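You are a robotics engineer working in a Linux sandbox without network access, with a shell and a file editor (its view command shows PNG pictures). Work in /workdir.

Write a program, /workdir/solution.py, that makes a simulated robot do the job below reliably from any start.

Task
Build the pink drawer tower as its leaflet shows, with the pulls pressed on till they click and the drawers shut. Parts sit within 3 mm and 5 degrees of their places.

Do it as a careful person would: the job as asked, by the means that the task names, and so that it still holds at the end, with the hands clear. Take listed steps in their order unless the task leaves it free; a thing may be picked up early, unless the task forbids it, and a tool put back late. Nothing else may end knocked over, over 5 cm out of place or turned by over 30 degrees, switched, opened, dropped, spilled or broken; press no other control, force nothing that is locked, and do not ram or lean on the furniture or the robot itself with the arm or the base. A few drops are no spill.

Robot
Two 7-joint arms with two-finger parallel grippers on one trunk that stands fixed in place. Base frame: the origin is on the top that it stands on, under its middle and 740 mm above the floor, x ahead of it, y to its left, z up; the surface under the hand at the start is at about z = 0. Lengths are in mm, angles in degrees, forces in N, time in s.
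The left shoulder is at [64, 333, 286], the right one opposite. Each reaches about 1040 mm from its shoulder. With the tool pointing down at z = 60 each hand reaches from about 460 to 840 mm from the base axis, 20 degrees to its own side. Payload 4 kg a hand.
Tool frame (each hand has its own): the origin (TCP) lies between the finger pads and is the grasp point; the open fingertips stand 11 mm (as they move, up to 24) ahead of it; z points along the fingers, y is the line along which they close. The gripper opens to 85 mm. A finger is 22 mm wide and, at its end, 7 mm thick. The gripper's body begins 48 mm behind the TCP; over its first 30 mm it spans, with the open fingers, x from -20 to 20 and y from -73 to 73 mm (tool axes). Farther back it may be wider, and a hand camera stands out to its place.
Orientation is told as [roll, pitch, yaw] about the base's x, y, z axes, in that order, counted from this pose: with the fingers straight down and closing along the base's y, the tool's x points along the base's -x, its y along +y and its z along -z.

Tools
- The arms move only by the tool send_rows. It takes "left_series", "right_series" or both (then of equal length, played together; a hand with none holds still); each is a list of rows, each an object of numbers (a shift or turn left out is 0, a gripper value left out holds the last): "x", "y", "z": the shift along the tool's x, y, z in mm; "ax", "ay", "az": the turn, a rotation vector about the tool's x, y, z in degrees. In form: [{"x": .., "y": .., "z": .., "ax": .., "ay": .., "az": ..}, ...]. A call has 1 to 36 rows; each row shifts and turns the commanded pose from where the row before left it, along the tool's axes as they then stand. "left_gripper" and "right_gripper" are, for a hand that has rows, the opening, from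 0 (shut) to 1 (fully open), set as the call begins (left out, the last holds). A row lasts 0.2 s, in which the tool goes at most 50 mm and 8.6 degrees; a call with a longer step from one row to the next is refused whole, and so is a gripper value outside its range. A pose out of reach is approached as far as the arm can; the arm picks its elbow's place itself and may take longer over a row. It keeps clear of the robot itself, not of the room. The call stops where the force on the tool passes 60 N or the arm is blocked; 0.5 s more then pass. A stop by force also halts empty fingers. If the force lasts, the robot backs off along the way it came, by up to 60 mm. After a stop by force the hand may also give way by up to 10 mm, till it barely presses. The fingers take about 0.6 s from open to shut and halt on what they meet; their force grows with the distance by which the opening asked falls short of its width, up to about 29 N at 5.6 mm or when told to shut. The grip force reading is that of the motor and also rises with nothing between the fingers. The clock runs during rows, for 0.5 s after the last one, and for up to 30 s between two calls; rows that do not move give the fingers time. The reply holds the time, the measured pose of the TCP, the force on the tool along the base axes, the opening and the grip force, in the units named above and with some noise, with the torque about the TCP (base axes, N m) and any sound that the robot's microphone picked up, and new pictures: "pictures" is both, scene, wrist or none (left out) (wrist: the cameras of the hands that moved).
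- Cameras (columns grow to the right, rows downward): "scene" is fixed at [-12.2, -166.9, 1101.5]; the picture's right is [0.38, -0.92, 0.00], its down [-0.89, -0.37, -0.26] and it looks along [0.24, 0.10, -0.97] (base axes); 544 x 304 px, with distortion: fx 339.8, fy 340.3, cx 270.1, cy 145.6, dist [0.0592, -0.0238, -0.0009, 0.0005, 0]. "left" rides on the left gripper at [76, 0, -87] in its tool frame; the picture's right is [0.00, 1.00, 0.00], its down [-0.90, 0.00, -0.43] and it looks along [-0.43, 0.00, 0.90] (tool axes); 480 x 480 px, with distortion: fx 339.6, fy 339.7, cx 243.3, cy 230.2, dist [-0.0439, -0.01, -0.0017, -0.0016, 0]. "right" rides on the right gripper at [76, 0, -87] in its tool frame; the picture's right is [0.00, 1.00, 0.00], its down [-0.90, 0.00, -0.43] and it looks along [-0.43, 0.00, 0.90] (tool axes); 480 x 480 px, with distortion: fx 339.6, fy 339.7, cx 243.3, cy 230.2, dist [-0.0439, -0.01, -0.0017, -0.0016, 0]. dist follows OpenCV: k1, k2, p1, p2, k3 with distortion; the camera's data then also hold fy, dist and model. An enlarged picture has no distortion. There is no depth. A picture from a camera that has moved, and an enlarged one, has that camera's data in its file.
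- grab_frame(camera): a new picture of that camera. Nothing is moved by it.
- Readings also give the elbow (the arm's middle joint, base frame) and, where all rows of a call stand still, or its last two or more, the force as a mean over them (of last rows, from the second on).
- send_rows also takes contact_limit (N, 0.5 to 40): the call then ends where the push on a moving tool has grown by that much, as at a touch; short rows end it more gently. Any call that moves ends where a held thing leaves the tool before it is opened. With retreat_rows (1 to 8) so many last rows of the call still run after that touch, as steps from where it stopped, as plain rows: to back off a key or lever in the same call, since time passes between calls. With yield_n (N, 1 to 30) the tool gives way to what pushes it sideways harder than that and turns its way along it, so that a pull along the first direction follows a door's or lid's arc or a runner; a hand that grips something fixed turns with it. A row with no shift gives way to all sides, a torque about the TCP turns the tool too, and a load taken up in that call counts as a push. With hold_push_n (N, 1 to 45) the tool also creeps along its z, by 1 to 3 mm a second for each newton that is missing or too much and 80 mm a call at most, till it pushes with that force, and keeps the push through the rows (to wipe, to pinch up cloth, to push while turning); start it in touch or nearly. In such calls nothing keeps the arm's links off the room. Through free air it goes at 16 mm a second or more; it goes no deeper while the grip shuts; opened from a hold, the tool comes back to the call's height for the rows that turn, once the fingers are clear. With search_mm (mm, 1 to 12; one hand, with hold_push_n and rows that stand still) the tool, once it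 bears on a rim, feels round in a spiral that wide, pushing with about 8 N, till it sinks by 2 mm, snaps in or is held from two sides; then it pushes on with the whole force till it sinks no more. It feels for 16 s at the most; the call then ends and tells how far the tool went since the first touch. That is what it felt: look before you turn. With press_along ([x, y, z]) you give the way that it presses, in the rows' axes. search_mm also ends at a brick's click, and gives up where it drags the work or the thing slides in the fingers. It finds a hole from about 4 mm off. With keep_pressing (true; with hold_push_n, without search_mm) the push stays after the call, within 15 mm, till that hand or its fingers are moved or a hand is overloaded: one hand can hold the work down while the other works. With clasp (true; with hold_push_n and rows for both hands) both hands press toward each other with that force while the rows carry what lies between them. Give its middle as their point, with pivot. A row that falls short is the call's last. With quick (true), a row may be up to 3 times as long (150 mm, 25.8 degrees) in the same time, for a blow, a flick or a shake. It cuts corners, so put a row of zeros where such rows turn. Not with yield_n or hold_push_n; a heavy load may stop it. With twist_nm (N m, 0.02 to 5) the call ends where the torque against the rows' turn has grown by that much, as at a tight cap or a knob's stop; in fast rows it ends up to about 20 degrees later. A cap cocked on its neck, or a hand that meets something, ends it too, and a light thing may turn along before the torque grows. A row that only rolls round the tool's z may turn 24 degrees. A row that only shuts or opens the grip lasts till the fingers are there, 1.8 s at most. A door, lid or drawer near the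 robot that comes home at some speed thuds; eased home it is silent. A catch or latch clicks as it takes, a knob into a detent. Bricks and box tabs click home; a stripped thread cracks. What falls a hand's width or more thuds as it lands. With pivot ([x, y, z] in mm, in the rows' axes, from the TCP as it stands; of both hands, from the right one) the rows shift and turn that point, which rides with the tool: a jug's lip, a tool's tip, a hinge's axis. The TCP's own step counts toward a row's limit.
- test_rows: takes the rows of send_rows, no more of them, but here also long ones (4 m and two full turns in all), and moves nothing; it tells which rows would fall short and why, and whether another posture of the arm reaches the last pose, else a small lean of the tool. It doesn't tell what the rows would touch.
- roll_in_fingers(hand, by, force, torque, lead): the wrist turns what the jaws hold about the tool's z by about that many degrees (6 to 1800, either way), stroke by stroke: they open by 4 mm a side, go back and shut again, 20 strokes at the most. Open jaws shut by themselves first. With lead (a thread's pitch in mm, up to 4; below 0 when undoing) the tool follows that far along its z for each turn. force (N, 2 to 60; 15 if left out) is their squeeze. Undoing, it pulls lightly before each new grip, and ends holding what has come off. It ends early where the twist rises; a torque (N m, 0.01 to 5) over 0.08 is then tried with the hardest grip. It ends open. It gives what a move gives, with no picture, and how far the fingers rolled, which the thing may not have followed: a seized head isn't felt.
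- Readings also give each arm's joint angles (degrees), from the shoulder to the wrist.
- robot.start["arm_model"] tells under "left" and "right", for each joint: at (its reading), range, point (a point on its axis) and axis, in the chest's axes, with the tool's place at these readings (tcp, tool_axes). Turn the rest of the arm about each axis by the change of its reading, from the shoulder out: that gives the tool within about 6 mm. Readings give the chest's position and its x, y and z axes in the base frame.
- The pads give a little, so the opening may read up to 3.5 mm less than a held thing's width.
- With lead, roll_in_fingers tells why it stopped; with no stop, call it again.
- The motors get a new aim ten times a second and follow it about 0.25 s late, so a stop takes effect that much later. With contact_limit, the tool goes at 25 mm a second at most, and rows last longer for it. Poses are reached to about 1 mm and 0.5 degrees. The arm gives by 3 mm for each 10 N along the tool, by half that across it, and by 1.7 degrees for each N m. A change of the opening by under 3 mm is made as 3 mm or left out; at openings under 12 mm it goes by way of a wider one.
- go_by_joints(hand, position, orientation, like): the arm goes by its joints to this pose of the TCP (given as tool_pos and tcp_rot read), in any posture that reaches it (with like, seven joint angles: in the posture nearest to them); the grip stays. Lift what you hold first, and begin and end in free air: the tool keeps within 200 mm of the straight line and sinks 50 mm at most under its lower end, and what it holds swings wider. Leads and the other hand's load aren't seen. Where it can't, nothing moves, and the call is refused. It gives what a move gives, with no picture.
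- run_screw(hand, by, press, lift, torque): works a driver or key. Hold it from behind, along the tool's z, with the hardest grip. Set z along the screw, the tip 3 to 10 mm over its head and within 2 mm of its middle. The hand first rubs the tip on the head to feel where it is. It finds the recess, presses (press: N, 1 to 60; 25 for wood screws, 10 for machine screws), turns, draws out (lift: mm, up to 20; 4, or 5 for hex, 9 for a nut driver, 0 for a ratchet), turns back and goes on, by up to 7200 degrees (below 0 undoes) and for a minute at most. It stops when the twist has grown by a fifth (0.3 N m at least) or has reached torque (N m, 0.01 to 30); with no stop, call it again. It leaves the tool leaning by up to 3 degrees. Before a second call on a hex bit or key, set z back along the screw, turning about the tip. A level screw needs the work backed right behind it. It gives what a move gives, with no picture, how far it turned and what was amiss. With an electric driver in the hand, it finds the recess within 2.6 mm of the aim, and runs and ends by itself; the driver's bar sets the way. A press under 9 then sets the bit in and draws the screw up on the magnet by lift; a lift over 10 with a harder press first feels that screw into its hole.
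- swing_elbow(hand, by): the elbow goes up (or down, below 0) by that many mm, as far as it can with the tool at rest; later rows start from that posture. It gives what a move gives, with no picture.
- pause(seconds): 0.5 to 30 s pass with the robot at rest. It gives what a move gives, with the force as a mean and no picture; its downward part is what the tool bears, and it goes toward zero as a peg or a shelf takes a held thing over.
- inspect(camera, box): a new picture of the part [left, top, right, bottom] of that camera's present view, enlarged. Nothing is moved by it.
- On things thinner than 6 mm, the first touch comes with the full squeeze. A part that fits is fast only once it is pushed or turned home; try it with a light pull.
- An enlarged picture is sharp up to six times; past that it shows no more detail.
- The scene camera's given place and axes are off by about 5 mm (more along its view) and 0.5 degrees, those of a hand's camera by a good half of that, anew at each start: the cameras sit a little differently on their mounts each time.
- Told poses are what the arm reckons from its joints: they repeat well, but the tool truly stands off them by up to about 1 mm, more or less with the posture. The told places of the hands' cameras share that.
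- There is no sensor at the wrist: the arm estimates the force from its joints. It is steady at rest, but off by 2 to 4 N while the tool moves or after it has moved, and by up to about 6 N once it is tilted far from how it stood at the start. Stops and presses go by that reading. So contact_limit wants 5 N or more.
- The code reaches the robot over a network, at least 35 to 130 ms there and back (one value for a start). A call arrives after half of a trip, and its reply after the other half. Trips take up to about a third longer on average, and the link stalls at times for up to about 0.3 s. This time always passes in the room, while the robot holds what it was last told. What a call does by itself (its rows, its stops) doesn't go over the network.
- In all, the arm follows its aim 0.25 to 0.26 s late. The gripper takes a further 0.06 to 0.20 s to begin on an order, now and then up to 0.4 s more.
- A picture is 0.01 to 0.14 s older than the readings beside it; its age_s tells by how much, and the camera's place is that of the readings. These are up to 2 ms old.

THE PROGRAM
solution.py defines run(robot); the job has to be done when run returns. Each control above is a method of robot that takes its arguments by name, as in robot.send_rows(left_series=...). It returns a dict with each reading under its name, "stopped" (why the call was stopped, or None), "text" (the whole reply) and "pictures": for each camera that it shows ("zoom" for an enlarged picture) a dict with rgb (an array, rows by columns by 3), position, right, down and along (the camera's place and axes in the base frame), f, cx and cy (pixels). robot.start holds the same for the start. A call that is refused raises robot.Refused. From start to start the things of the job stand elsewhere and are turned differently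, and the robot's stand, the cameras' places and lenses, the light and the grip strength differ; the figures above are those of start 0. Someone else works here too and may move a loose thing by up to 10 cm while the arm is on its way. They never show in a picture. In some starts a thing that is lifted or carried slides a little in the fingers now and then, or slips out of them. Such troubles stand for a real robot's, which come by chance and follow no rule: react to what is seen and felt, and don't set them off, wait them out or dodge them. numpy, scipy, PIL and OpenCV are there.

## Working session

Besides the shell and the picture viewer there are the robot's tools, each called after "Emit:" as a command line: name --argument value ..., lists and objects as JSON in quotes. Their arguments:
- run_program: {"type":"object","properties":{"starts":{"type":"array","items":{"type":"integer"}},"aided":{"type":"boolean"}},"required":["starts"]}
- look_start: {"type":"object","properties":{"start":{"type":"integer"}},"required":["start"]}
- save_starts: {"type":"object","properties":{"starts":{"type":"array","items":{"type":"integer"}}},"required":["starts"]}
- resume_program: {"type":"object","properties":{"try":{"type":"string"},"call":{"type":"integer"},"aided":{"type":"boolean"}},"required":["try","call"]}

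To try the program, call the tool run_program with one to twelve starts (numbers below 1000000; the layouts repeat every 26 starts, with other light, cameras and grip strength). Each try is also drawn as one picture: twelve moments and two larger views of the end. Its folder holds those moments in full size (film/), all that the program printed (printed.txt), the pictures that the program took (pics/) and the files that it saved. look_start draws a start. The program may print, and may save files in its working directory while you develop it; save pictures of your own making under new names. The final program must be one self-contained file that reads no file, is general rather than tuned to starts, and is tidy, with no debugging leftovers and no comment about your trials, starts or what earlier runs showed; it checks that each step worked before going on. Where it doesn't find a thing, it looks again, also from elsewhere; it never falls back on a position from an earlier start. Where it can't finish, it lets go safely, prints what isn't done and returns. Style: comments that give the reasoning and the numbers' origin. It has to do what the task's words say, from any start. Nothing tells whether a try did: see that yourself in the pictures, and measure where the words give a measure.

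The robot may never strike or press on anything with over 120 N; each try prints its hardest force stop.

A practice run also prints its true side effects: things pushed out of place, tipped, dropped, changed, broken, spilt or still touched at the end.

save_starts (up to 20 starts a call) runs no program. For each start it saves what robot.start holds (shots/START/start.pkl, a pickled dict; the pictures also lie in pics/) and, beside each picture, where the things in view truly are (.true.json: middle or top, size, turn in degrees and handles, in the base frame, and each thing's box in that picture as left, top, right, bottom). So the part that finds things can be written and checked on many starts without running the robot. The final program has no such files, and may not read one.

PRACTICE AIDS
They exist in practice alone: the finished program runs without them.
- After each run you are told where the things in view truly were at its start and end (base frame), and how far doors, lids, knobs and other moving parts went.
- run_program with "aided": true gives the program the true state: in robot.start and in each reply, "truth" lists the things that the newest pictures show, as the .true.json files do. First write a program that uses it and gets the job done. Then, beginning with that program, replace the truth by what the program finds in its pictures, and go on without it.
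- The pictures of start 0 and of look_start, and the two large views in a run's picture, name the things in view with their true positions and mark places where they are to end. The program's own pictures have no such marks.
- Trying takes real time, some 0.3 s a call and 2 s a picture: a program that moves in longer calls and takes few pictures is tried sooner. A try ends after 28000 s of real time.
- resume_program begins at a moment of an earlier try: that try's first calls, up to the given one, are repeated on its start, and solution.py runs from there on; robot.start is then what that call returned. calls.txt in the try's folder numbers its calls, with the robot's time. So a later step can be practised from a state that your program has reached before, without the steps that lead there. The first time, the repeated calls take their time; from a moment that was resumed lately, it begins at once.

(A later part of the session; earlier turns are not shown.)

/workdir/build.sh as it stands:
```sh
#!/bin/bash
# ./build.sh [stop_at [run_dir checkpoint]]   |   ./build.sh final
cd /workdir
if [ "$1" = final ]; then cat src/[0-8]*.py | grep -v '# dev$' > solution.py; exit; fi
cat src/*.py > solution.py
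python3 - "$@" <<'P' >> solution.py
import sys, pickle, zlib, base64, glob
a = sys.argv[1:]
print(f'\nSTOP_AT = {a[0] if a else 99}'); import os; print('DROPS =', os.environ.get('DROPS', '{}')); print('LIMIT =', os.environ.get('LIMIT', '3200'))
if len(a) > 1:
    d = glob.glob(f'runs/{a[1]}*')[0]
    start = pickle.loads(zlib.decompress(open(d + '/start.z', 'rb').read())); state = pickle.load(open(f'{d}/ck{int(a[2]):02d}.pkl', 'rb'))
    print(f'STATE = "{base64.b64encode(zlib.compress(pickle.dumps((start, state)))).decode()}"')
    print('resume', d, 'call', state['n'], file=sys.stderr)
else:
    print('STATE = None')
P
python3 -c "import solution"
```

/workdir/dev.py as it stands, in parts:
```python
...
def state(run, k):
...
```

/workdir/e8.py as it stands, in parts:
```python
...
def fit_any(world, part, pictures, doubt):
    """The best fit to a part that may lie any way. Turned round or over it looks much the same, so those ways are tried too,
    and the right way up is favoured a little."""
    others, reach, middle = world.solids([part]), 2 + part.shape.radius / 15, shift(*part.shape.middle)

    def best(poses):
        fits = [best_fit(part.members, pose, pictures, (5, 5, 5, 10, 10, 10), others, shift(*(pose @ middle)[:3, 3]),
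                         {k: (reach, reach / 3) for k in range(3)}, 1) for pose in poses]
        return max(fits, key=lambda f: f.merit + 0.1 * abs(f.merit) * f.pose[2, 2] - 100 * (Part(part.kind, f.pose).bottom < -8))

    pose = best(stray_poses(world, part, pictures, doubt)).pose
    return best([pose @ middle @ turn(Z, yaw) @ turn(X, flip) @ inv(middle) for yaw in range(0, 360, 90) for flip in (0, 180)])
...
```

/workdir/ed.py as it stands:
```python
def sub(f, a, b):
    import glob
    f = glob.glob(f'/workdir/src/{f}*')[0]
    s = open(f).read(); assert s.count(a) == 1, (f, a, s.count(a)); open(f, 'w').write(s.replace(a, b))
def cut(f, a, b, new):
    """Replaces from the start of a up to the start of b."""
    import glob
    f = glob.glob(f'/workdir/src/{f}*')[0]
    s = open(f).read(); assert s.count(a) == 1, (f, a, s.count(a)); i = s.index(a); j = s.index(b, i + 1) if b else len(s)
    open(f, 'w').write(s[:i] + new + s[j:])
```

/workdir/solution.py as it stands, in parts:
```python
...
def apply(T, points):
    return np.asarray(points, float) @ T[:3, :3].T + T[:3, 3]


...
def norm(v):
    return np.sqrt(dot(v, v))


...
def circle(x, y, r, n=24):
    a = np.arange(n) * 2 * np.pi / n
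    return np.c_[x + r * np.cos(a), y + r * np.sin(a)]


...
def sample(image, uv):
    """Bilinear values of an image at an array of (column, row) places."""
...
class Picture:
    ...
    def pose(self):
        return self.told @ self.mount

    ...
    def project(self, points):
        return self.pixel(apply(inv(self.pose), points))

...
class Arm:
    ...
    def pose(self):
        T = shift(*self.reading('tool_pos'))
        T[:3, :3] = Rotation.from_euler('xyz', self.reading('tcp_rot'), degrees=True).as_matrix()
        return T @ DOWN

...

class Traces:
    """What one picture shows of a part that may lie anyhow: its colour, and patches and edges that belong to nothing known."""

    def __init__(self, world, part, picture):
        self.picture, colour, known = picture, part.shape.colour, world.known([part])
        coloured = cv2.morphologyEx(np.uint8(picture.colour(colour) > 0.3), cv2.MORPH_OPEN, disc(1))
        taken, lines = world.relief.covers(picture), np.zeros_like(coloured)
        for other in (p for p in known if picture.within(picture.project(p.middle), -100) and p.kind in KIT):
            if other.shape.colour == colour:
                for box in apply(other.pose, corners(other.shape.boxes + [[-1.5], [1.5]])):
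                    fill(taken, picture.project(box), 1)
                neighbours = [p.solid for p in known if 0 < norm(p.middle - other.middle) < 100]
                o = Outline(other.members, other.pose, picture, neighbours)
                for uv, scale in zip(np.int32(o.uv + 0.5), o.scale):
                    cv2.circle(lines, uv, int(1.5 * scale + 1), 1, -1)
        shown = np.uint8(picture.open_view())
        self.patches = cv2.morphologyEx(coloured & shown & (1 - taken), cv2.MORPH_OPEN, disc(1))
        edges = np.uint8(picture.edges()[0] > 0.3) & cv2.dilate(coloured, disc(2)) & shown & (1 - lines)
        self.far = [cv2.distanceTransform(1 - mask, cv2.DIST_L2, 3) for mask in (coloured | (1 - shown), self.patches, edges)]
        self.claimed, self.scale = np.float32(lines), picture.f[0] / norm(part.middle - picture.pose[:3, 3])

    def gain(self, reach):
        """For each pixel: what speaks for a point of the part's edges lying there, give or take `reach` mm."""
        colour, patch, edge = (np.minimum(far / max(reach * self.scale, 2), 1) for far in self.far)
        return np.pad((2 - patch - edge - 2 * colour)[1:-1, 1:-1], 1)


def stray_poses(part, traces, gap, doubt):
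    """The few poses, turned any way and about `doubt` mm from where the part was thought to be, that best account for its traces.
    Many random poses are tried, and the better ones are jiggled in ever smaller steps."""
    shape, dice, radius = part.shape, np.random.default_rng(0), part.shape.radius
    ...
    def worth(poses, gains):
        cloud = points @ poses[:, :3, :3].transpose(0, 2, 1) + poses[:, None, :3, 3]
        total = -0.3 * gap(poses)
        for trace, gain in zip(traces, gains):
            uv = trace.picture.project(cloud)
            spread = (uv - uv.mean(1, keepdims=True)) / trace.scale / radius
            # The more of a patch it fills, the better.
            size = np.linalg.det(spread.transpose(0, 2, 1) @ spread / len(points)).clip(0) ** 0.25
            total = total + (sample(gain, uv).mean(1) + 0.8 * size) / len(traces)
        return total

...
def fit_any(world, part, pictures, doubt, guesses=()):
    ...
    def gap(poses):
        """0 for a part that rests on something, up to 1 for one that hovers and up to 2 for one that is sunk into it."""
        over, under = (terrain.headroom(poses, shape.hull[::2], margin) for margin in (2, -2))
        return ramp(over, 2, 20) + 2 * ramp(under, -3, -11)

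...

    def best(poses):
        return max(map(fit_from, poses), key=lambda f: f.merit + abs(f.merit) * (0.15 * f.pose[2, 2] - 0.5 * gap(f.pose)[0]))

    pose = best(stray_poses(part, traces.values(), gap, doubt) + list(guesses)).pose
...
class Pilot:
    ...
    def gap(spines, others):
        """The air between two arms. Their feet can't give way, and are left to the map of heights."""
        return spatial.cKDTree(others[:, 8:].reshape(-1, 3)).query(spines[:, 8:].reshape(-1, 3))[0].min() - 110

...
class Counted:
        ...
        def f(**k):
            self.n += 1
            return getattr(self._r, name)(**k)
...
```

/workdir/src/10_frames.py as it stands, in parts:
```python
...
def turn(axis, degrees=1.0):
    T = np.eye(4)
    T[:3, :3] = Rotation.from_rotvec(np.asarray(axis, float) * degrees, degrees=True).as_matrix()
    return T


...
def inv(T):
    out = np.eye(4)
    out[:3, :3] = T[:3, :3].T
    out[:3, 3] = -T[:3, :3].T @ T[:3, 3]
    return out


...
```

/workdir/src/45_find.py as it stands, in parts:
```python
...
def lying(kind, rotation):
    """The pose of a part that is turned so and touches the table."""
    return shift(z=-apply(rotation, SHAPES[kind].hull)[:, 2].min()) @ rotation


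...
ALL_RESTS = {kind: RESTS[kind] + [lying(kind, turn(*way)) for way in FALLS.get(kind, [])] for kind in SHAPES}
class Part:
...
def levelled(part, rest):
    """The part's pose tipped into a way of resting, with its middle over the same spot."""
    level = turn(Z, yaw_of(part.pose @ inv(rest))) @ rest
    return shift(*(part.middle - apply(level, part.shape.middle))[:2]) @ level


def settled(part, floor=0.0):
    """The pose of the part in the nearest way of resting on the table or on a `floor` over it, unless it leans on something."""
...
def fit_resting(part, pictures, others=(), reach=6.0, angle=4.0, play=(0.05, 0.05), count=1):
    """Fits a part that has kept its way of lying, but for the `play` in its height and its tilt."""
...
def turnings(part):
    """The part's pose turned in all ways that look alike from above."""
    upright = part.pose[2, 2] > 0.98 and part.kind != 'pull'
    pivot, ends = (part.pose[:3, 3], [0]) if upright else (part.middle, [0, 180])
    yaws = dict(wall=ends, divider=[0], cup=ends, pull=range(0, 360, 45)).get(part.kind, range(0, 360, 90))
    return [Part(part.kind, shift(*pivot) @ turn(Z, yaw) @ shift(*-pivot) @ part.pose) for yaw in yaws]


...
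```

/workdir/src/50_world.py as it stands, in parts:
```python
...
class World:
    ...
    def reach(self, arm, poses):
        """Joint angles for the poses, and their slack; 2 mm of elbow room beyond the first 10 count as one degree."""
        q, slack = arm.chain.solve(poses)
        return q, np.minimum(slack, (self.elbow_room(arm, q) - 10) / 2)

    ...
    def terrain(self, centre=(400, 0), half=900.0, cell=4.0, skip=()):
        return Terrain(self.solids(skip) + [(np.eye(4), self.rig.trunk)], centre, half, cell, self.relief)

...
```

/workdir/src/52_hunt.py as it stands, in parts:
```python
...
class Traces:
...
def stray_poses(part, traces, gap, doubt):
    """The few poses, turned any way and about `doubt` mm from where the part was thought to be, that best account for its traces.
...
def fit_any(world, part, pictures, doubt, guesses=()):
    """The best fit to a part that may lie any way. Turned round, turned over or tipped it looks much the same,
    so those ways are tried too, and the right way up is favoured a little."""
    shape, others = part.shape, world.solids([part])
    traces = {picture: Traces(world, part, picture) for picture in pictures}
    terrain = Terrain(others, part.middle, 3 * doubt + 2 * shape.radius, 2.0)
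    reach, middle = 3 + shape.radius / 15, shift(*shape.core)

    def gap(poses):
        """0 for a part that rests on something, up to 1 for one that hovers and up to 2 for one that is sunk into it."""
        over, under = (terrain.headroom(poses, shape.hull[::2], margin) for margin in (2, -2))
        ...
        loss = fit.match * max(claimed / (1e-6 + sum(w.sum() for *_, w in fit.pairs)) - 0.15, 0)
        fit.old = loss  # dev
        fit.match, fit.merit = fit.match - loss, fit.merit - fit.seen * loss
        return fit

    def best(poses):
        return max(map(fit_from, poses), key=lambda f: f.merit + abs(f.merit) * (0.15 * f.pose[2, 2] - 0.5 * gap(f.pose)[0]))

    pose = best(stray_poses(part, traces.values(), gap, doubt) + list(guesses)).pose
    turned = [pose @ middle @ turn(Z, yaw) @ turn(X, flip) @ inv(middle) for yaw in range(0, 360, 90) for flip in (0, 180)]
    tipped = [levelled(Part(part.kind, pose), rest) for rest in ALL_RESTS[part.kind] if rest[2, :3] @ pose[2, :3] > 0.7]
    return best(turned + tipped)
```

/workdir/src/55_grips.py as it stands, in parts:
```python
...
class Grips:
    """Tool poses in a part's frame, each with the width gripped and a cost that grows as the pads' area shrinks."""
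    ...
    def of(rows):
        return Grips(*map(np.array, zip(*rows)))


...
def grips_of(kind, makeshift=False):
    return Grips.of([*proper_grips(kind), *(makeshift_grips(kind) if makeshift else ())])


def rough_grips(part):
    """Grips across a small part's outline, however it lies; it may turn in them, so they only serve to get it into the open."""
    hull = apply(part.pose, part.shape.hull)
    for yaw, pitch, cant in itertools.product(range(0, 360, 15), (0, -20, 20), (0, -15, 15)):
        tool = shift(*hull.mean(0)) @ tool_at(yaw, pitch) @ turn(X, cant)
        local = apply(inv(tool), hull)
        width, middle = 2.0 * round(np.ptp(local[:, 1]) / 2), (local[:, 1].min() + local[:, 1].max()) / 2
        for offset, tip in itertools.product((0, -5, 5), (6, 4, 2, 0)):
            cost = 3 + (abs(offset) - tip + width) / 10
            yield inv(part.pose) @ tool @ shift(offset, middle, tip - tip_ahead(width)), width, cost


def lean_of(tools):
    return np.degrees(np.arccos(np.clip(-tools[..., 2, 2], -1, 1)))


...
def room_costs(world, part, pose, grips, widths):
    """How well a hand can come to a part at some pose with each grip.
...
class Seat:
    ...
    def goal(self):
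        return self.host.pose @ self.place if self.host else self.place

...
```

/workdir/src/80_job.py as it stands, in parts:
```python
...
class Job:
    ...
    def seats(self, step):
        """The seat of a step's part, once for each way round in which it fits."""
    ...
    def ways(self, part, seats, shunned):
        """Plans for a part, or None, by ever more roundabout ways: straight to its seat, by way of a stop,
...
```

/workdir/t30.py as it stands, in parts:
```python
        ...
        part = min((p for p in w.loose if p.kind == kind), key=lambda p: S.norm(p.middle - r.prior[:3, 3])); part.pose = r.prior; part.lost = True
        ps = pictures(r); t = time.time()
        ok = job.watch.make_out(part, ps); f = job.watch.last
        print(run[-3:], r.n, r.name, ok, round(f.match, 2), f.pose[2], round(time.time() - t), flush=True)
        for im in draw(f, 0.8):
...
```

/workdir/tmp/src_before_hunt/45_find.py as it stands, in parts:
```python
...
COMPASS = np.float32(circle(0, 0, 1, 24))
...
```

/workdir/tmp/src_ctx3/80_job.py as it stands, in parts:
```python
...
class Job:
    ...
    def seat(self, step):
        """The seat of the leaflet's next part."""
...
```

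```bash
cd /workdir && CASES="033_start174:112,119,123 033_start170:25,29,31,34,41,48 029_start173:123,128,135,162 027_start103:38,56,58,64 027_start95:39,42,44,46" && python3 t30.py a $CASES > tmp/a.txt && PYTHONPATH=/workdir python3 - <<'E'
from ed import *
cut('52', '''    pose = best(stray_poses(''', None, '''    found = Part(part.kind, best(stray_poses(part, traces.values(), gap, doubt) + list(guesses)).pose)
    turned = [found.pose @ middle @ turn(Z, yaw) @ turn(X, flip) @ inv(middle) for yaw in range(0, 360, 90) for flip in (0, 180)]
    lying_ways = [way for rest in ALL_RESTS[part.kind] for way in turnings(Part(part.kind, levelled(found, rest)))]
    plain = sorted((fit_resting(way, pictures, others, 8, 24) for way in lying_ways), key=merit)
    return best(turned + [fit.pose for fit in plain[-3:]])
''')
sub('52', '''Turned round, turned over or tipped it looks much the same,
    so those ways are tried too, and the right way up is favoured a little."""''', '''Turned round or over it looks much the same, so those ways are tried too,
    and so are all plain ways of lying on the table. The right way up is favoured a little."""''')
E
sed -i 's/        ps = pictures(r); t = time.time()/        ps = pictures(r); t = time.time()\n        for p in ps: p.blinds[-1] = (np.eye(4), job.rig.trunk)/' t30.py
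./build.sh && python3 t30.py b $CASES > tmp/b.txt; paste tmp/a.txt tmp/b.txt | cut -c1-170
```

```text
174 112 see_pull True 0.48 [ 0.6  -0.11  0.79  4.62] 7	174 112 see_pull True 0.6 [ 0.   -0.01 -1.    9.33] 18
174 119 see_pull True 0.57 [0.25 0.01 0.97 5.61] 8	174 119 see_pull True 0.56 [-0.02 -0.03 -1.   12.9 ] 18
174 123 see_pull True 0.48 [0.15 0.66 0.73 9.66] 8	174 123 see_pull True 0.63 [-0.01 -0.01 -1.   11.22] 19
170 25 see_pull False 0.36 [ 0.91  0.04  0.41 13.61] 9	170 25 see_pull False 0.36 [ 0.91  0.04  0.41 13.61] 13
170 29 see_pull False 0.36 [ 0.2  -0.03  0.98  1.34] 8	170 29 see_pull False 0.33 [0.09 0.49 0.87 5.5 ] 12
170 31 see_pull True 0.45 [-1.    0.08  0.04 12.91] 7	170 31 see_pull True 0.44 [-1.    0.08  0.04 12.77] 13
170 34 see_pull True 0.41 [-1.   -0.   -0.03  8.94] 7	170 34 see_pull False 0.35 [0.09 0.54 0.83 5.12] 14
170 41 see_pull True 0.41 [ 0.99 -0.15 -0.04 11.03] 9	170 41 see_pull True 0.41 [ 0.99 -0.15 -0.04 11.03] 13
170 48 see_pull False 0.37 [ 0.99 -0.12  0.01 16.74] 7	170 48 see_pull True 0.72 [0.26 0.35 0.9  7.92] 11
173 123 see_pull True 0.61 [ 1.    0.03  0.   11.99] 10	173 123 see_pull True 0.61 [ 1.    0.03  0.   11.99] 12
173 128 see_pull True 0.54 [ 1.    0.08  0.01 13.19] 8	173 128 see_pull True 0.54 [ 1.    0.07  0.01 13.09] 12
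173 135 see_pull True 0.7 [0.02 0.47 0.88 6.99] 7	173 135 see_pull True 0.7 [0.02 0.47 0.88 6.99] 11
173 162 see_pull False 0.34 [-0.34 -0.88  0.32  7.19] 9	173 162 see_pull True 0.58 [-0.01 -0.04 -1.    9.57] 12
103 38 see_pull True 0.63 [ 0.03  0.07 -1.    9.56] 9	103 38 see_pull True 0.63 [ 0.03  0.07 -1.    9.56] 12
103 56 see_pull True 0.47 [ 0.02  1.    0.06 18.6 ] 8	103 56 see_pull True 0.5 [-0.16 -0.99  0.05 14.86] 13
103 58 see_pull True 0.51 [ 0.    0.98 -0.19 19.33] 10	103 58 see_pull True 0.51 [ 0.    0.98 -0.19 19.33] 13
103 64 see_pull True 0.5 [-0.02  1.   -0.02 18.46] 8	103 64 see_pull True 0.52 [-0.02  1.    0.03 18.15] 11
t95 42 see_pull False 0.39 [-0.08  0.61  0.79  5.01] 9	t95 42 see_pull True 0.57 [-0.01 -0.03 -1.    9.37] 13
t95 44 see_pull False 0.0 [ -0.3    0.95  -0.01 200.74] 8	t95 44 see_pull False 0.0 [ -0.3    0.95  -0.01 200.74] 11
t95 46 see_pull True 0.62 [-0.02  0.02 -1.   10.59] 10	t95 46 see_pull True 0.62 [-0.02  0.02 -1.   10.59] 14
```

View /workdir/tmp/b.png

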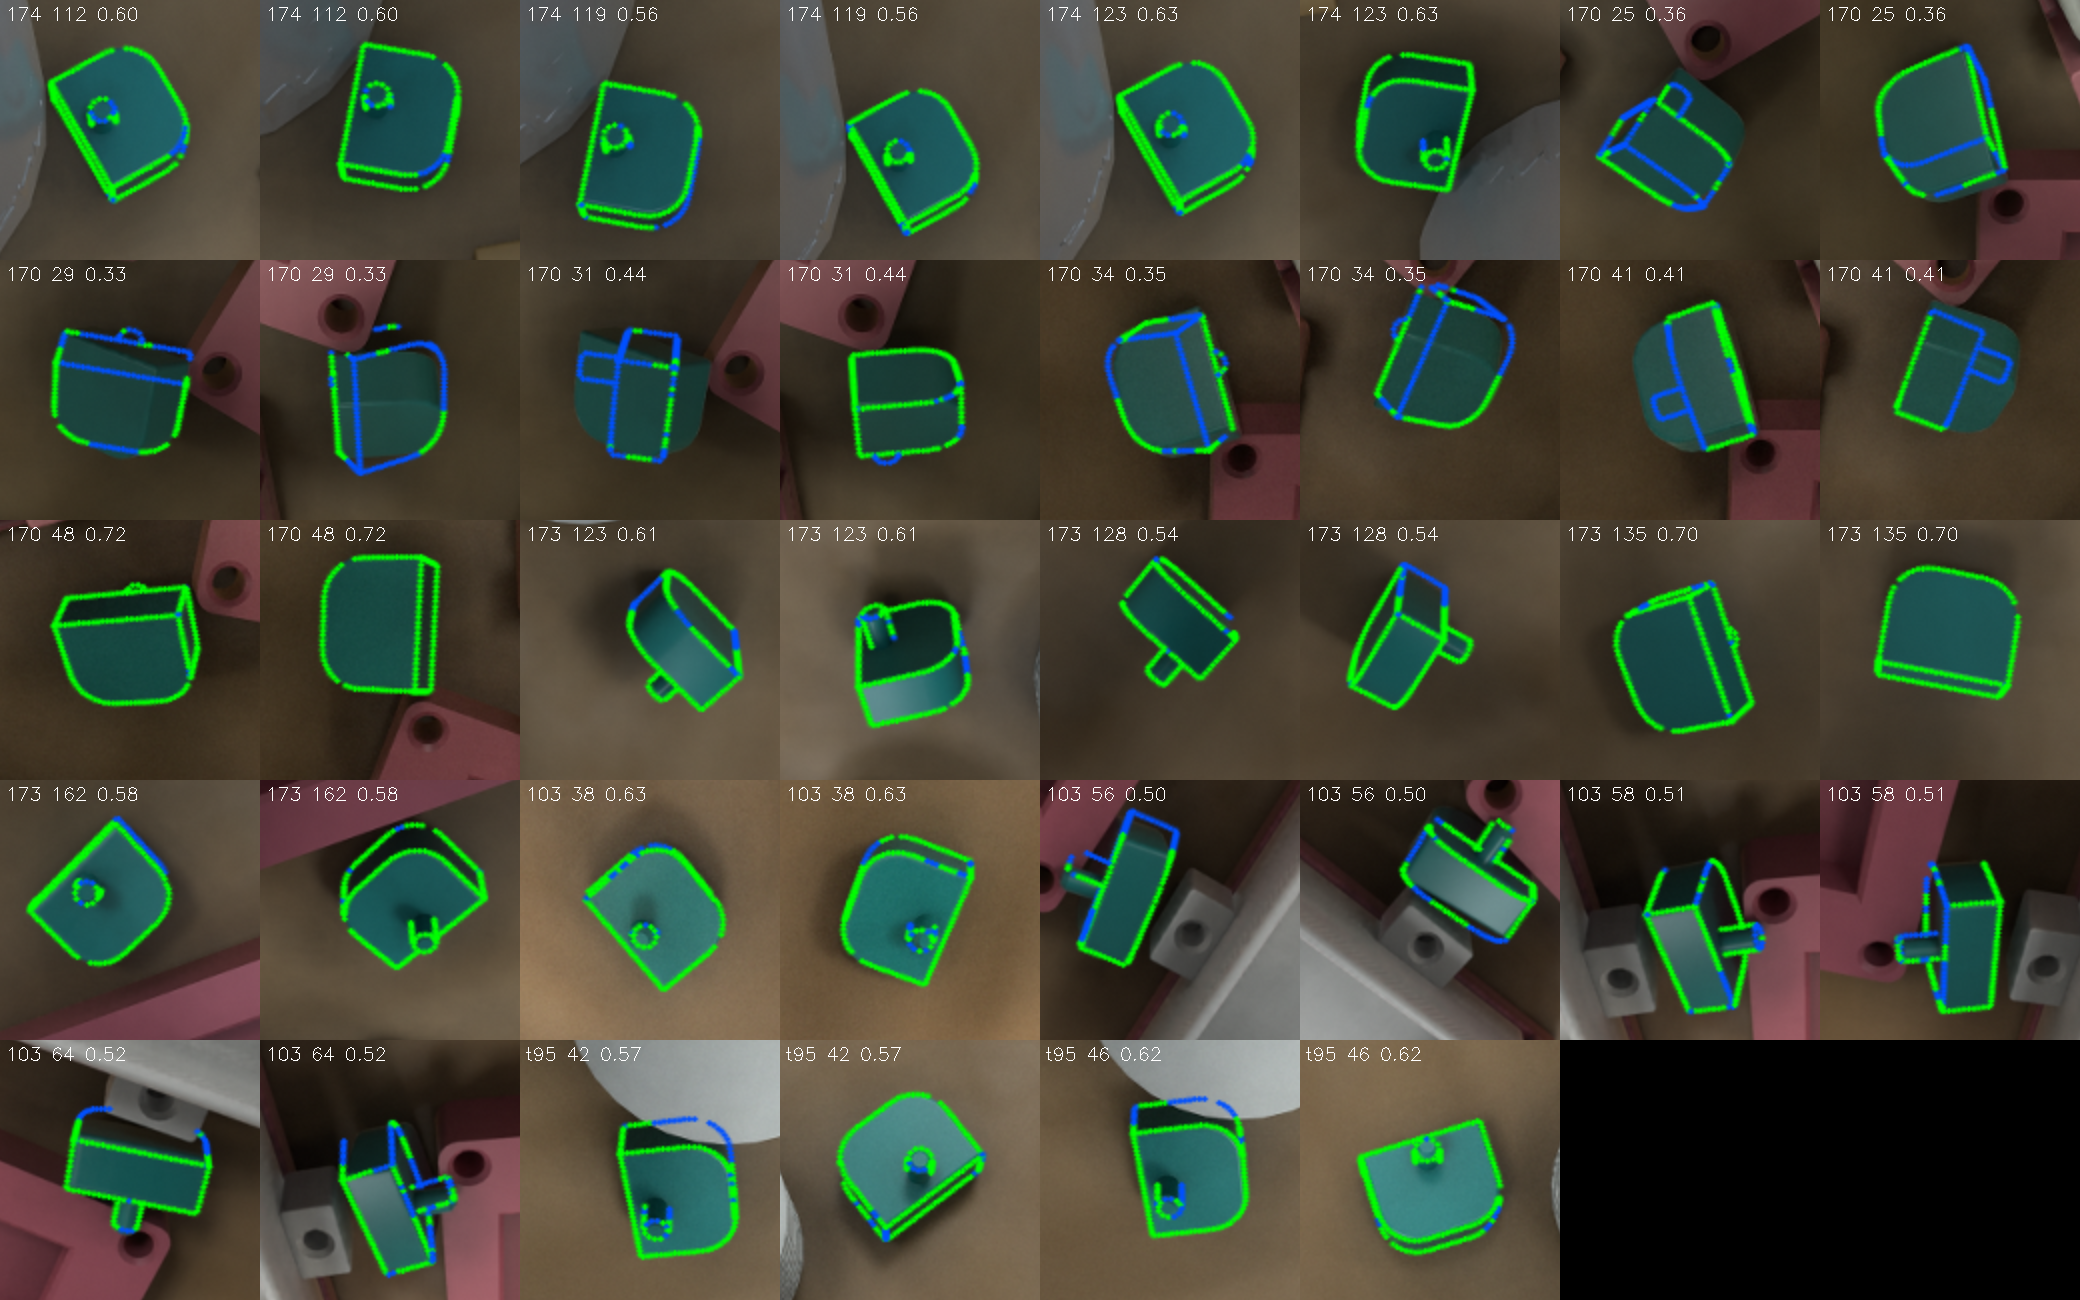

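```bash
cd /workdir && cp solution.py tmp/sol_b.py && PYTHONPATH=/workdir python3 - <<'E'
from ed import *
sub('52', '''        self.claimed, self.scale = np.float32(lines), picture.f[0] / norm(part.middle - picture.pose[:3, 3])
''', '''        self.claimed, self.scale = np.float32(lines), picture.f[0] / norm(part.middle - picture.pose[:3, 3])
        self.radius = part.shape.radius * self.scale
        self.nearest = cv2.distanceTransformWithLabels(1 - self.patches, cv2.DIST_L2, 3)[1]  # the number of the nearest patch
        self.extents = np.full((self.nearest.max() + 1, len(COMPASS)), -1e4)
        np.maximum.at(self.extents, self.nearest[self.patches > 0], np.argwhere(self.patches)[:, ::-1] @ COMPASS.T)

    def uncovered(self, uv):
        """For each cloud of pixels: by what share of the part's radius its patch stands out past it, on the average."""
        col, row = np.int32(np.clip(uv.mean(-2), 0, self.picture.size - 1)).T
        return np.clip((self.extents[self.nearest[row, col]] - (uv @ COMPASS.T).max(-2)) / self.radius - 0.05, 0, 0.4).mean(-1)
''')
sub('52', '''class Traces:''', '''COMPASS = np.float32(circle(0, 0, 1, 12))


class Traces:''')
sub('52', '''            spread = (uv - uv.mean(1, keepdims=True)) / trace.scale / radius
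''', '''            spread = (uv - uv.mean(1, keepdims=True)) / trace.radius
''')
sub('52', '''(sample(gain, uv).mean(1) + 0.8 * size) / len(traces)''', '''(sample(gain, uv).mean(1) + 0.8 * size - 3 * trace.uncovered(uv)) / len(traces)''')
sub('52', '''    def best(poses):
        return max(map(fit_from, poses), key=lambda f: f.merit + abs(f.merit) * (0.15 * f.pose[2, 2] - 0.5 * gap(f.pose)[0]))
''', '''    def worth(fit):
        bare = np.mean([trace.uncovered(picture.project(apply(fit.pose, shape.hull))) for picture, trace in traces.items()])
        fit.bare = bare  # dev
        return fit.merit + abs(fit.merit) * (0.15 * fit.pose[2, 2] - 0.5 * gap(fit.pose)[0] - 3 * bare)

    def best(poses):
        return max(map(fit_from, poses), key=worth)
''')
E
./build.sh; sed -i 's/round(time.time() - t), flush/round(getattr(f, "bare", 0), 2), round(time.time() - t), flush/' t30.py
CASES="033_start174:112,119,123 033_start170:25,29,31,34,41,48 029_start173:123,128,135,162 027_start103:38,56,58,64 027_start95:39,42,44,46"
CASES2="033_start172:127,141,152,156 033_start170:70,100,135 033_start168:93 032_start163:110,143 030_start180:67,159 030_start157:200,202 029_start158:48,96,185 028_start140:68,70,146 029_start178:138,140,143"
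python3 t30.py c $CASES > tmp/c.txt & python3 t30.py d $CASES2 > tmp/d.txt; wait; paste tmp/b.txt tmp/c.txt | cut -c1-170; cat tmp/d.txt
```

```text
174 112 see_pull True 0.6 [ 0.   -0.01 -1.    9.33] 18	174 112 see_pull True 0.62 [-0.04 -0.01 -1.    9.36] 0.0 13
174 119 see_pull True 0.56 [-0.02 -0.03 -1.   12.9 ] 18	174 119 see_pull True 0.56 [-0.02 -0.03 -1.   12.99] 0.0 13
174 123 see_pull True 0.63 [-0.01 -0.01 -1.   11.22] 19	174 123 see_pull True 0.63 [-0.01 -0.01 -1.   11.24] 0.0 15
170 25 see_pull False 0.36 [ 0.91  0.04  0.41 13.61] 13	170 25 see_pull False 0.36 [ 0.91  0.04  0.41 13.61] 0.03 12
170 29 see_pull False 0.33 [0.09 0.49 0.87 5.5 ] 12	170 29 see_pull True 0.65 [0.64 0.08 0.77 7.7 ] 0.0 15
170 31 see_pull True 0.44 [-1.    0.08  0.04 12.77] 13	170 31 see_pull True 0.65 [0.64 0.09 0.76 9.18] 0.0 13
170 34 see_pull False 0.35 [0.09 0.54 0.83 5.12] 14	170 34 see_pull True 0.43 [ 0.05 -1.   -0.03  5.53] 0.04 13
170 41 see_pull True 0.41 [ 0.99 -0.15 -0.04 11.03] 13	170 41 see_pull True 0.41 [-0.99  0.16 -0.04 15.79] 0.03 15
170 48 see_pull True 0.72 [0.26 0.35 0.9  7.92] 11	170 48 see_pull True 0.72 [0.27 0.34 0.9  8.04] 0.0 13
173 123 see_pull True 0.61 [ 1.    0.03  0.   11.99] 12	173 123 see_pull True 0.61 [ 1.    0.03  0.   11.99] 0.0 18
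173 128 see_pull True 0.54 [ 1.    0.07  0.01 13.09] 12	173 128 see_pull True 0.54 [ 1.    0.07  0.01 13.09] 0.0 14
173 135 see_pull True 0.7 [0.02 0.47 0.88 6.99] 11	173 135 see_pull True 0.7 [0.02 0.47 0.88 6.99] 0.0 13
173 162 see_pull True 0.58 [-0.01 -0.04 -1.    9.57] 12	173 162 see_pull True 0.58 [-0.01 -0.03 -1.    9.58] 0.0 14
103 38 see_pull True 0.63 [ 0.03  0.07 -1.    9.56] 12	103 38 see_pull True 0.67 [ 0.11  0.07 -0.99 10.07] 0.0 15
103 56 see_pull True 0.5 [-0.16 -0.99  0.05 14.86] 13	103 56 see_pull True 0.47 [ 0.14  0.99  0.05 19.77] 0.01 16
103 58 see_pull True 0.51 [ 0.    0.98 -0.19 19.33] 13	103 58 see_pull True 0.51 [ 0.    0.98 -0.19 19.33] 0.0 16
103 64 see_pull True 0.52 [-0.02  1.    0.03 18.15] 11	103 64 see_pull True 0.56 [-0.03  0.99 -0.17 19.18] 0.0 17
t95 42 see_pull True 0.57 [-0.01 -0.03 -1.    9.37] 13	t95 42 see_pull True 0.57 [-0.01 -0.03 -1.    9.35] 0.0 19
t95 44 see_pull False 0.0 [ -0.3    0.95  -0.01 200.74] 11	t95 44 see_pull False 0.32 [ 0.88  0.14 -0.46 59.04] 0.02 14
t95 46 see_pull True 0.62 [-0.02  0.02 -1.   10.59] 14	t95 46 see_pull True 0.62 [-0.02  0.02 -1.   10.59] 0.0 18
172 127 see_divider True 0.58 [ 0.01 -1.   -0.09  2.86] 0.12 5
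172 141 see_divider True 0.65 [ 0.    1.   -0.06  2.24] 0.0 5
172 152 see_divider True 0.54 [-0.03  0.99 -0.12  3.45] 0.0 5
172 156 see_divider False 0.0 [  0.3    0.93   0.2  169.43] 0.08 4
170 70 see_divider True 0.7 [-0.   -0.    1.   -2.96] 0.0 4
170 100 see_wall True 0.5 [-0.01  0.02  1.    8.46] 0.0 7
170 135 see_shelf True 0.6 [ 0.    0.01  1.   -0.06] 0.0 16
168 93 see_shelf True 0.57 [ 0.01 -0.    1.    0.38] 0.0 18
163 110 see_drawer True 0.68 [ 0.   -0.    1.    0.15] 0.0 17
163 143 see_top True 0.59 [  0.09   0.23   0.97 138.26] 0.0 13
180 67 see_drawer True 0.55 [ 0.01 -0.01  1.   -0.44] 0.0 17
180 159 see_top True 0.54 [  0.01  -0.01   1.   127.4 ] 0.0 15
157 200 see_top False 0.39 [ 0.21  0.    0.98 13.33] 0.01 18
157 202 see_top True 0.61 [ 0.35 -0.    0.94 18.14] 0.02 19
158 48 see_shelf True 0.61 [-0.57  0.    0.82 28.99] 0.0 15
158 96 see_shelf True 0.53 [-0.01  0.01  1.    0.24] 0.0 22
158 185 see_top True 0.5 [ 0.01 -0.    1.   -0.53] 0.0 15
140 68 see_divider False 0.0 [ -0.18   0.15  -0.97 199.68] 0.13 5
140 70 see_divider True 0.58 [ 0.46  0.16  0.87 28.71] 0.0 4
140 146 see_shelf True 0.49 [-0.03  0.    1.   -0.22] 0.0 21
178 138 see_cup True 0.51 [ 0.01 -0.01  1.   -0.52] 0.0 6
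178 140 see_cup True 0.6 [-0.01 -0.    1.   -0.04] 0.0 6
178 143 see_cup True 0.51 [ 0.01 -0.01  1.   -0.49] 0.0 6
```

View /workdir/tmp/c.png

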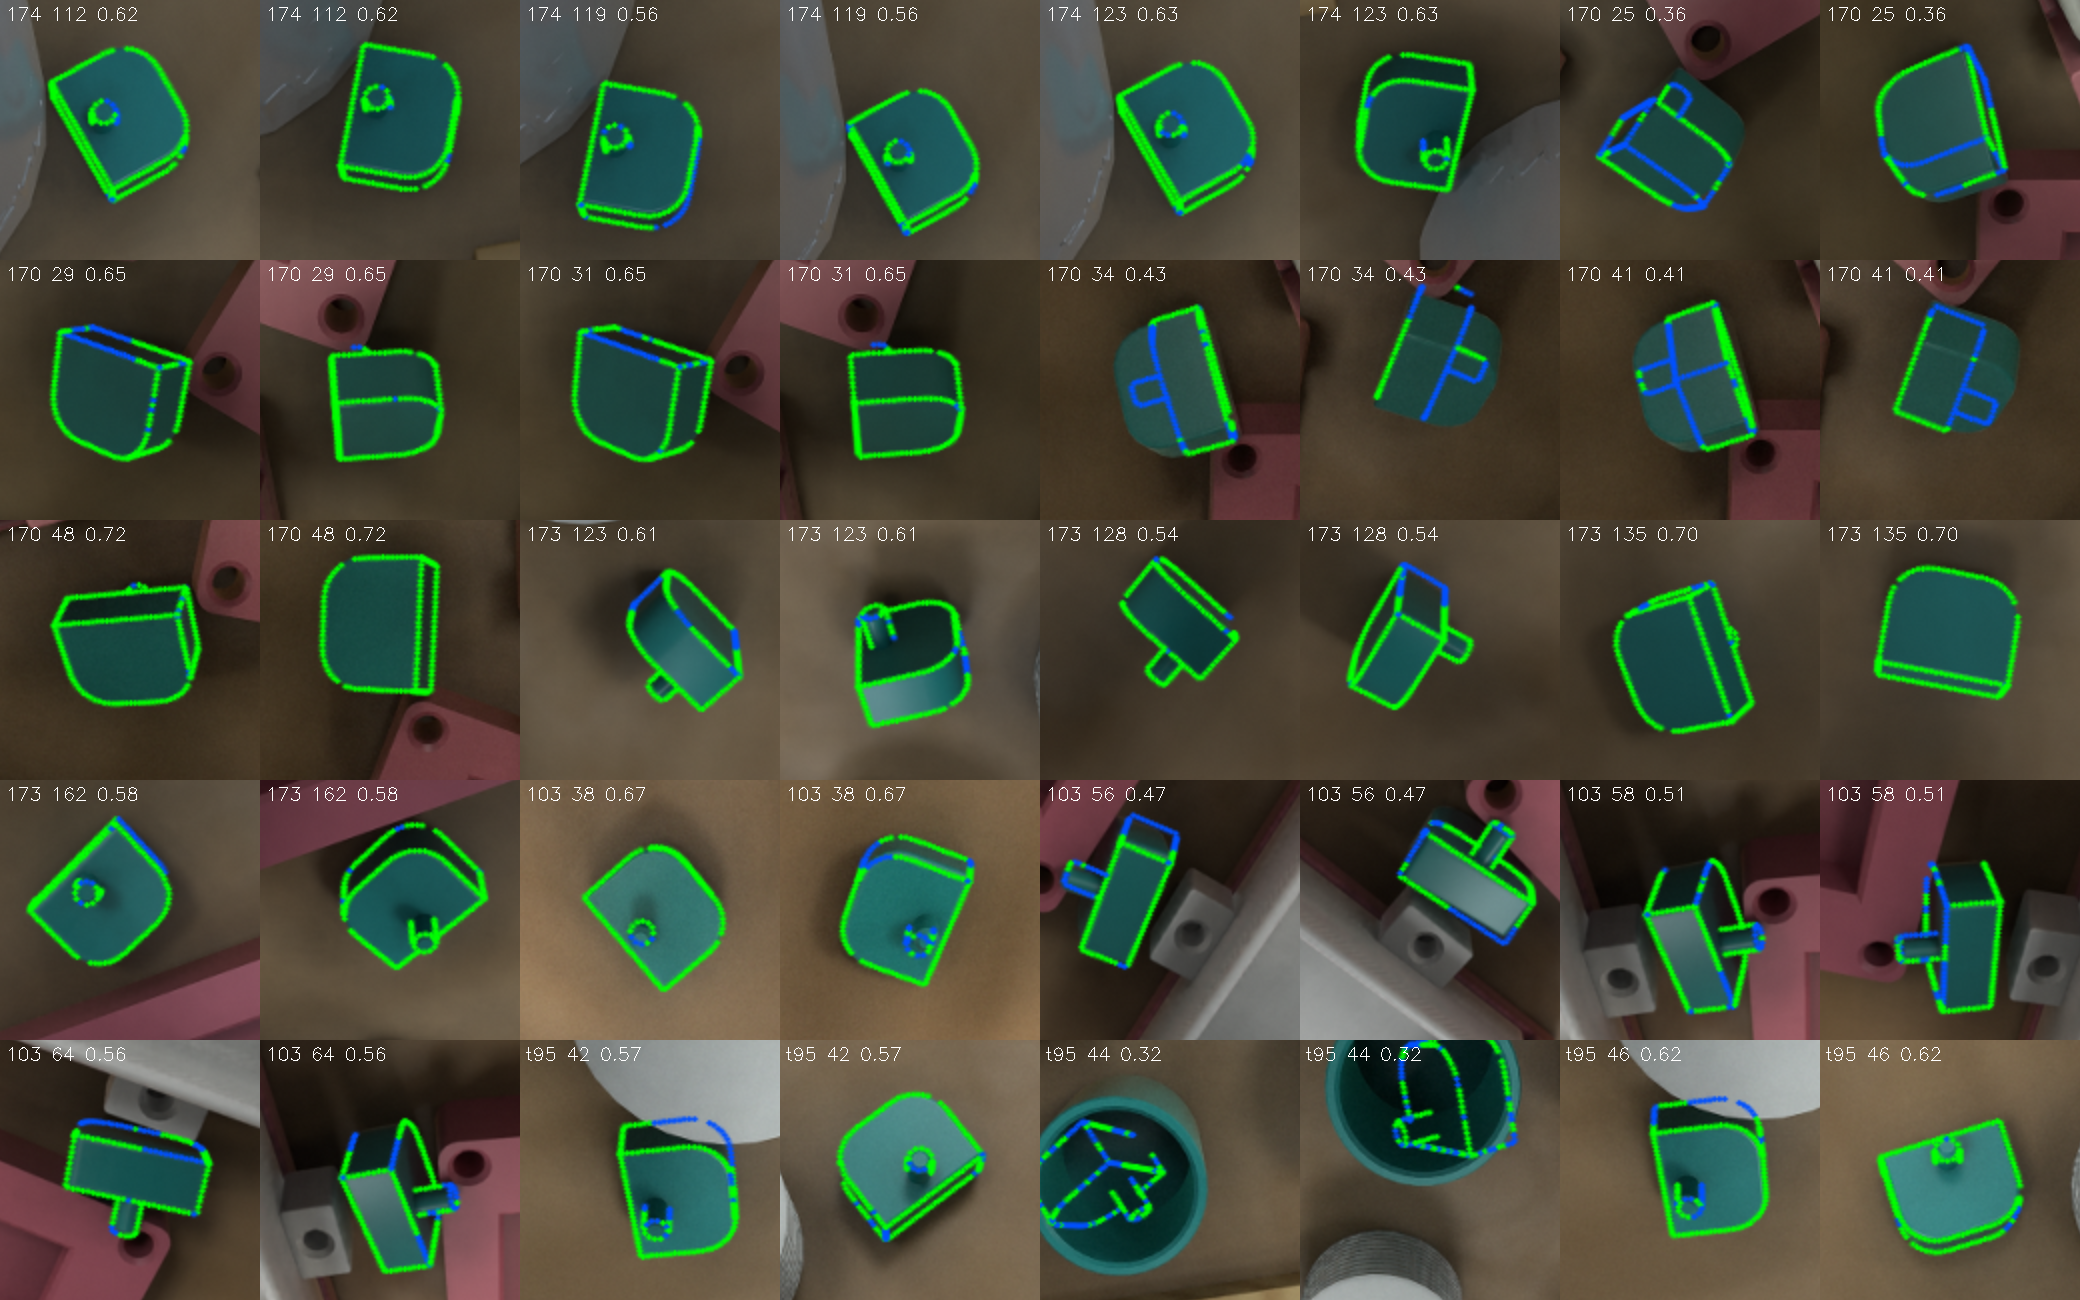

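```bash
cd /workdir && PYTHONPATH=/workdir python3 - <<'E'
from ed import *
sub('52', '''/ self.radius - 0.05, 0, 0.4).mean(-1)''', '''/ self.radius - 0.03, 0, 0.15).mean(-1)''')
sub('52', '''- 3 * trace.uncovered(uv))''', '''- 9 * trace.uncovered(uv))''')
sub('52', '''- 3 * bare)''', '''- 6 * bare)''')
E
./build.sh
CASES="033_start174:112 033_start170:25,29,31,34,41,48 029_start173:128,162 027_start103:56,58,64 027_start95:42,44"
CASES2="033_start172:127,141,152 033_start170:70,100,135 032_start163:110,143 030_start180:159 030_start157:200,202 029_start158:48 028_start140:70 029_start178:138"
python3 t30.py c $CASES > tmp/c.txt & python3 t30.py d $CASES2 > tmp/d.txt; wait; cat tmp/c.txt tmp/d.txt
```

```text
174 112 see_pull True 0.62 [-0.04 -0.01 -1.    9.36] 0.0 17
170 25 see_pull True 0.62 [0.64 0.08 0.76 7.95] 0.0 13
170 29 see_pull True 0.65 [0.64 0.08 0.77 7.71] 0.0 16
170 31 see_pull True 0.66 [0.64 0.09 0.76 9.18] 0.0 14
170 34 see_pull True 0.59 [0.64 0.03 0.77 8.49] 0.0 14
170 41 see_pull True 0.6 [0.65 0.03 0.76 9.59] 0.0 13
170 48 see_pull True 0.72 [0.26 0.35 0.9  7.93] 0.0 12
173 128 see_pull True 0.54 [ 1.    0.07  0.01 13.09] 0.0 12
173 162 see_pull True 0.58 [-0.01 -0.04 -1.    9.56] 0.0 14
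103 56 see_pull True 0.51 [ 0.32  0.95  0.06 21.3 ] 0.01 14
103 58 see_pull True 0.51 [ 0.    0.98 -0.19 19.33] 0.0 13
103 64 see_pull True 0.56 [-0.03  0.97 -0.24 19.68] 0.0 12
t95 42 see_pull True 0.57 [-0.01 -0.02 -1.    9.38] 0.0 15
t95 44 see_pull False 0.31 [ 0.51 -0.64 -0.57 57.3 ] 0.01 11
172 127 see_divider True 0.58 [ 0.01 -1.   -0.09  2.86] 0.06 7
172 141 see_divider True 0.65 [-0.   -1.   -0.06  2.24] 0.0 6
172 152 see_divider True 0.52 [ 0.   -1.   -0.03  1.23] 0.0 5
170 70 see_divider True 0.7 [-0.   -0.    1.   -2.96] 0.0 5
170 100 see_wall True 0.5 [-0.01  0.02  1.    8.46] 0.0 8
170 135 see_shelf True 0.6 [ 0.    0.01  1.   -0.06] 0.0 26
163 110 see_drawer True 0.68 [ 0.   -0.    1.    0.15] 0.0 18
163 143 see_top True 0.59 [  0.09   0.23   0.97 138.26] 0.0 13
180 159 see_top True 0.54 [  0.01  -0.01   1.   127.4 ] 0.0 12
157 200 see_top True 0.65 [ 0.35 -0.    0.94 18.06] 0.01 12
157 202 see_top True 0.61 [ 0.35 -0.    0.94 18.14] 0.02 15
158 48 see_shelf True 0.61 [-0.57  0.    0.82 28.99] 0.0 14
140 70 see_divider True 0.58 [ 0.46  0.16  0.87 28.71] 0.0 4
178 138 see_cup True 0.51 [ 0.01 -0.01  1.   -0.52] 0.0 4
```

```bash
cd /workdir && cat > t47.py <<'E'
import sys, time, mont
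from dev import *
S.log = S.log_fit = lambda *a: None
run = '033_start174'
job = state(run, 16); w = job.world
part = [p for p in w.loose if p.kind == 'pull'][0]
rest = S.lying('pull', S.turn(S.X, 180))
part.pose = np.array([[0.86, -0.51, 0, 112.33], [-0.51, -0.86, 0, 357.15], [0, 0, -1, 10.5], [0, 0, 0, 1]]); part.pose = S.settled(part)
job.watch.study = lambda *a: True
t = time.time()
for plan in job.ways(part, job.seats(15), []):
    if plan:
        tool = part.pose @ plan.grip
        print(plan.arm.name, plan.width, round(plan.cost, 2), S.lean_of(tool), tool[:3].T, plan.seat.goal[2], time.time() - t, flush=True)
    else: print(None, time.time() - t)
E
python3 t47.py
```

```text
None 0.5850100517272949
None 0.7152664661407471
None 0.8318867683410645
None 1.409580945968628
None 1.5204334259033203
None 1.6323902606964111
None 1.8027050495147705
None 1.9278838634490967
None 2.0548624992370605
```

```bash
cd /workdir && cat > t48.py <<'E'
exec(open('t47.py').read().split('t = time.time()')[0])
for name, grips in (('proper', S.grips_of('pull')), ('rough', S.Grips.of(S.rough_grips(part)))):
    some = np.flatnonzero(S.lean_of(part.pose @ grips.poses) < 61)
    room = S.room_costs(w, part, part.pose, grips.poses[some], grips.widths[some])
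    print(name, len(some), np.isfinite(room).sum())
    ok = some[np.isfinite(room)]
    for k in ok[np.argsort(room[np.isfinite(room)])][:8]:
        tool = part.pose @ grips.poses[k]
        print(grips.widths[k], S.lean_of(tool), tool[:3, 2], tool[:3, 0], [w.reach(a, [tool])[1] for a in job.rig.arms])
ticks = np.arange(-14, 15, 2)
T = w.terrain(part.middle, 330, 1.0, [part])
print(T.heights[330 - 14:330 + 15:2, 330 - 20:330 + 21:2].astype(int))
E
python3 t48.py
```

```text
proper 10248 0
rough 2592 5
30.0 19.999999999999975 [-0.3  -0.17 -0.94] [ 0.81  0.47 -0.34] [array([-12.16]), array([-29.14])]
30.0 19.999999999999975 [-0.3  -0.17 -0.94] [ 0.81  0.47 -0.34] [array([-13.23]), array([-25.72])]
30.0 19.999999999999975 [-0.3  -0.17 -0.94] [ 0.81  0.47 -0.34] [array([-13.02]), array([-26.24])]
30.0 20.00000000000001 [-0.33 -0.09 -0.94] [ 0.91  0.24 -0.34] [array([-12.37]), array([-8.08])]
28.0 20.00000000000001 [-0.24 -0.24 -0.94] [ 0.66  0.66 -0.34] [array([-12.47]), array([-48.])]
[[350 350 350 350   0   0   0   0   0   0   0   0   0   0   0   0   0   0   0   0   0]
 [350 350 350 350   0   0   0   0   0   0   0   0   0   0   0   0   0   0   0   0   0]
 [350 350 350 350   0   0   0   0   0   0   0   0   0   0   0   0   0   0   0   0   0]
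 [350 350   0   0   0   0   0   0   0   0   0   0   0   0   0   0   0   0   0   0   0]
 [350 350   0   0   0   0   0   0   0   0   0   0   0   0   0   0   0   0   0   0   0]
 [350 350   0   0   0   0   0   0   0   0   0   0   0   0   0   0   0   0   0   0   0]
 [350 350   0   0   0   0   0   0   0   0   0   0   0   0   0   0   0   0   0   0   0]
 [  0   0   0   0   0   0   0   0   0   0   0   0   0   0   0   0   0   0   0   0   0]
 [  0   0   0   0   0   0   0   0   0   0   0   0   0   0   0   0   0   0   0   0   0]
 [  0   0   0   0   0   0   0   0   0   0   0   0   0   0   0   0   0   0   0   0   0]
 [  0   0   0   0   0   0   0   0   0   0   0   0   0   0   0   0   0   0   0   0   0]
 [  0   0   0   0   0   0   0   0   0   0   0   0   0   0   0   0   0   0   0   0   0]
 [  0   0   0   0   0   0   0   0   0   0   0   0   0   0   0   0   0   0   0   0   0]
 [  0   0   0   0   0   0   0   0   0   0   0   0   0   0   0   0   0   0   0   0   0]
 [  0   0   0   0   0   0   0   0   0   0   0   0   0   0   0   0   0   0   0   0   0]]
```

```bash
cd /workdir && PYTHONPATH=/workdir python3 - <<'E'
from ed import *
sub('55', '''itertools.product(range(0, 360, 15), (0, -20, 20), (0, -15, 15)):''', '''itertools.product(range(0, 360, 15), (0, -20, 20, -35, 35, -50, 50), (0, -15, 15)):''')
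sub('55', '''        for offset, tip in itertools.product((0, -5, 5), (6, 4, 2, 0)):''', '''        for offset, tip in itertools.product((0, -5, 5, -9, 9), (6, 4, 2, 0)):''')
E
./build.sh; python3 t48.py | head -10; python3 t47.py
```

```text
proper 10248 0
rough 10080 13
30.0 19.999999999999975 [-0.3  -0.17 -0.94] [ 0.81  0.47 -0.34] [array([-12.16]), array([-29.14])]
30.0 34.999999999999964 [-0.5  -0.29 -0.82] [ 0.71  0.41 -0.57] [array([1.05]), array([-80.98])]
30.0 34.999999999999964 [-0.5  -0.29 -0.82] [ 0.71  0.41 -0.57] [array([0.85]), array([-80.16])]
30.0 19.999999999999975 [-0.3  -0.17 -0.94] [ 0.81  0.47 -0.34] [array([-13.02]), array([-26.24])]
30.0 19.999999999999975 [-0.3  -0.17 -0.94] [ 0.81  0.47 -0.34] [array([-13.23]), array([-25.72])]
30.0 20.00000000000001 [-0.33 -0.09 -0.94] [ 0.91  0.24 -0.34] [array([-12.37]), array([-8.08])]
28.0 20.00000000000001 [-0.24 -0.24 -0.94] [ 0.66  0.66 -0.34] [array([-12.47]), array([-48.])]
30.0 50.00000000000001 [-0.66 -0.38 -0.64] [-0.56 -0.32  0.77] [array([-4.99]), array([-136.61])]
None 0.5616800785064697
None 0.6960494518280029
None 0.8164975643157959
None 1.427055835723877
None 1.5529320240020752
None 1.6897761821746826
None 2.0535497665405273
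None 2.2640531063079834
None 2.526585817337036
```

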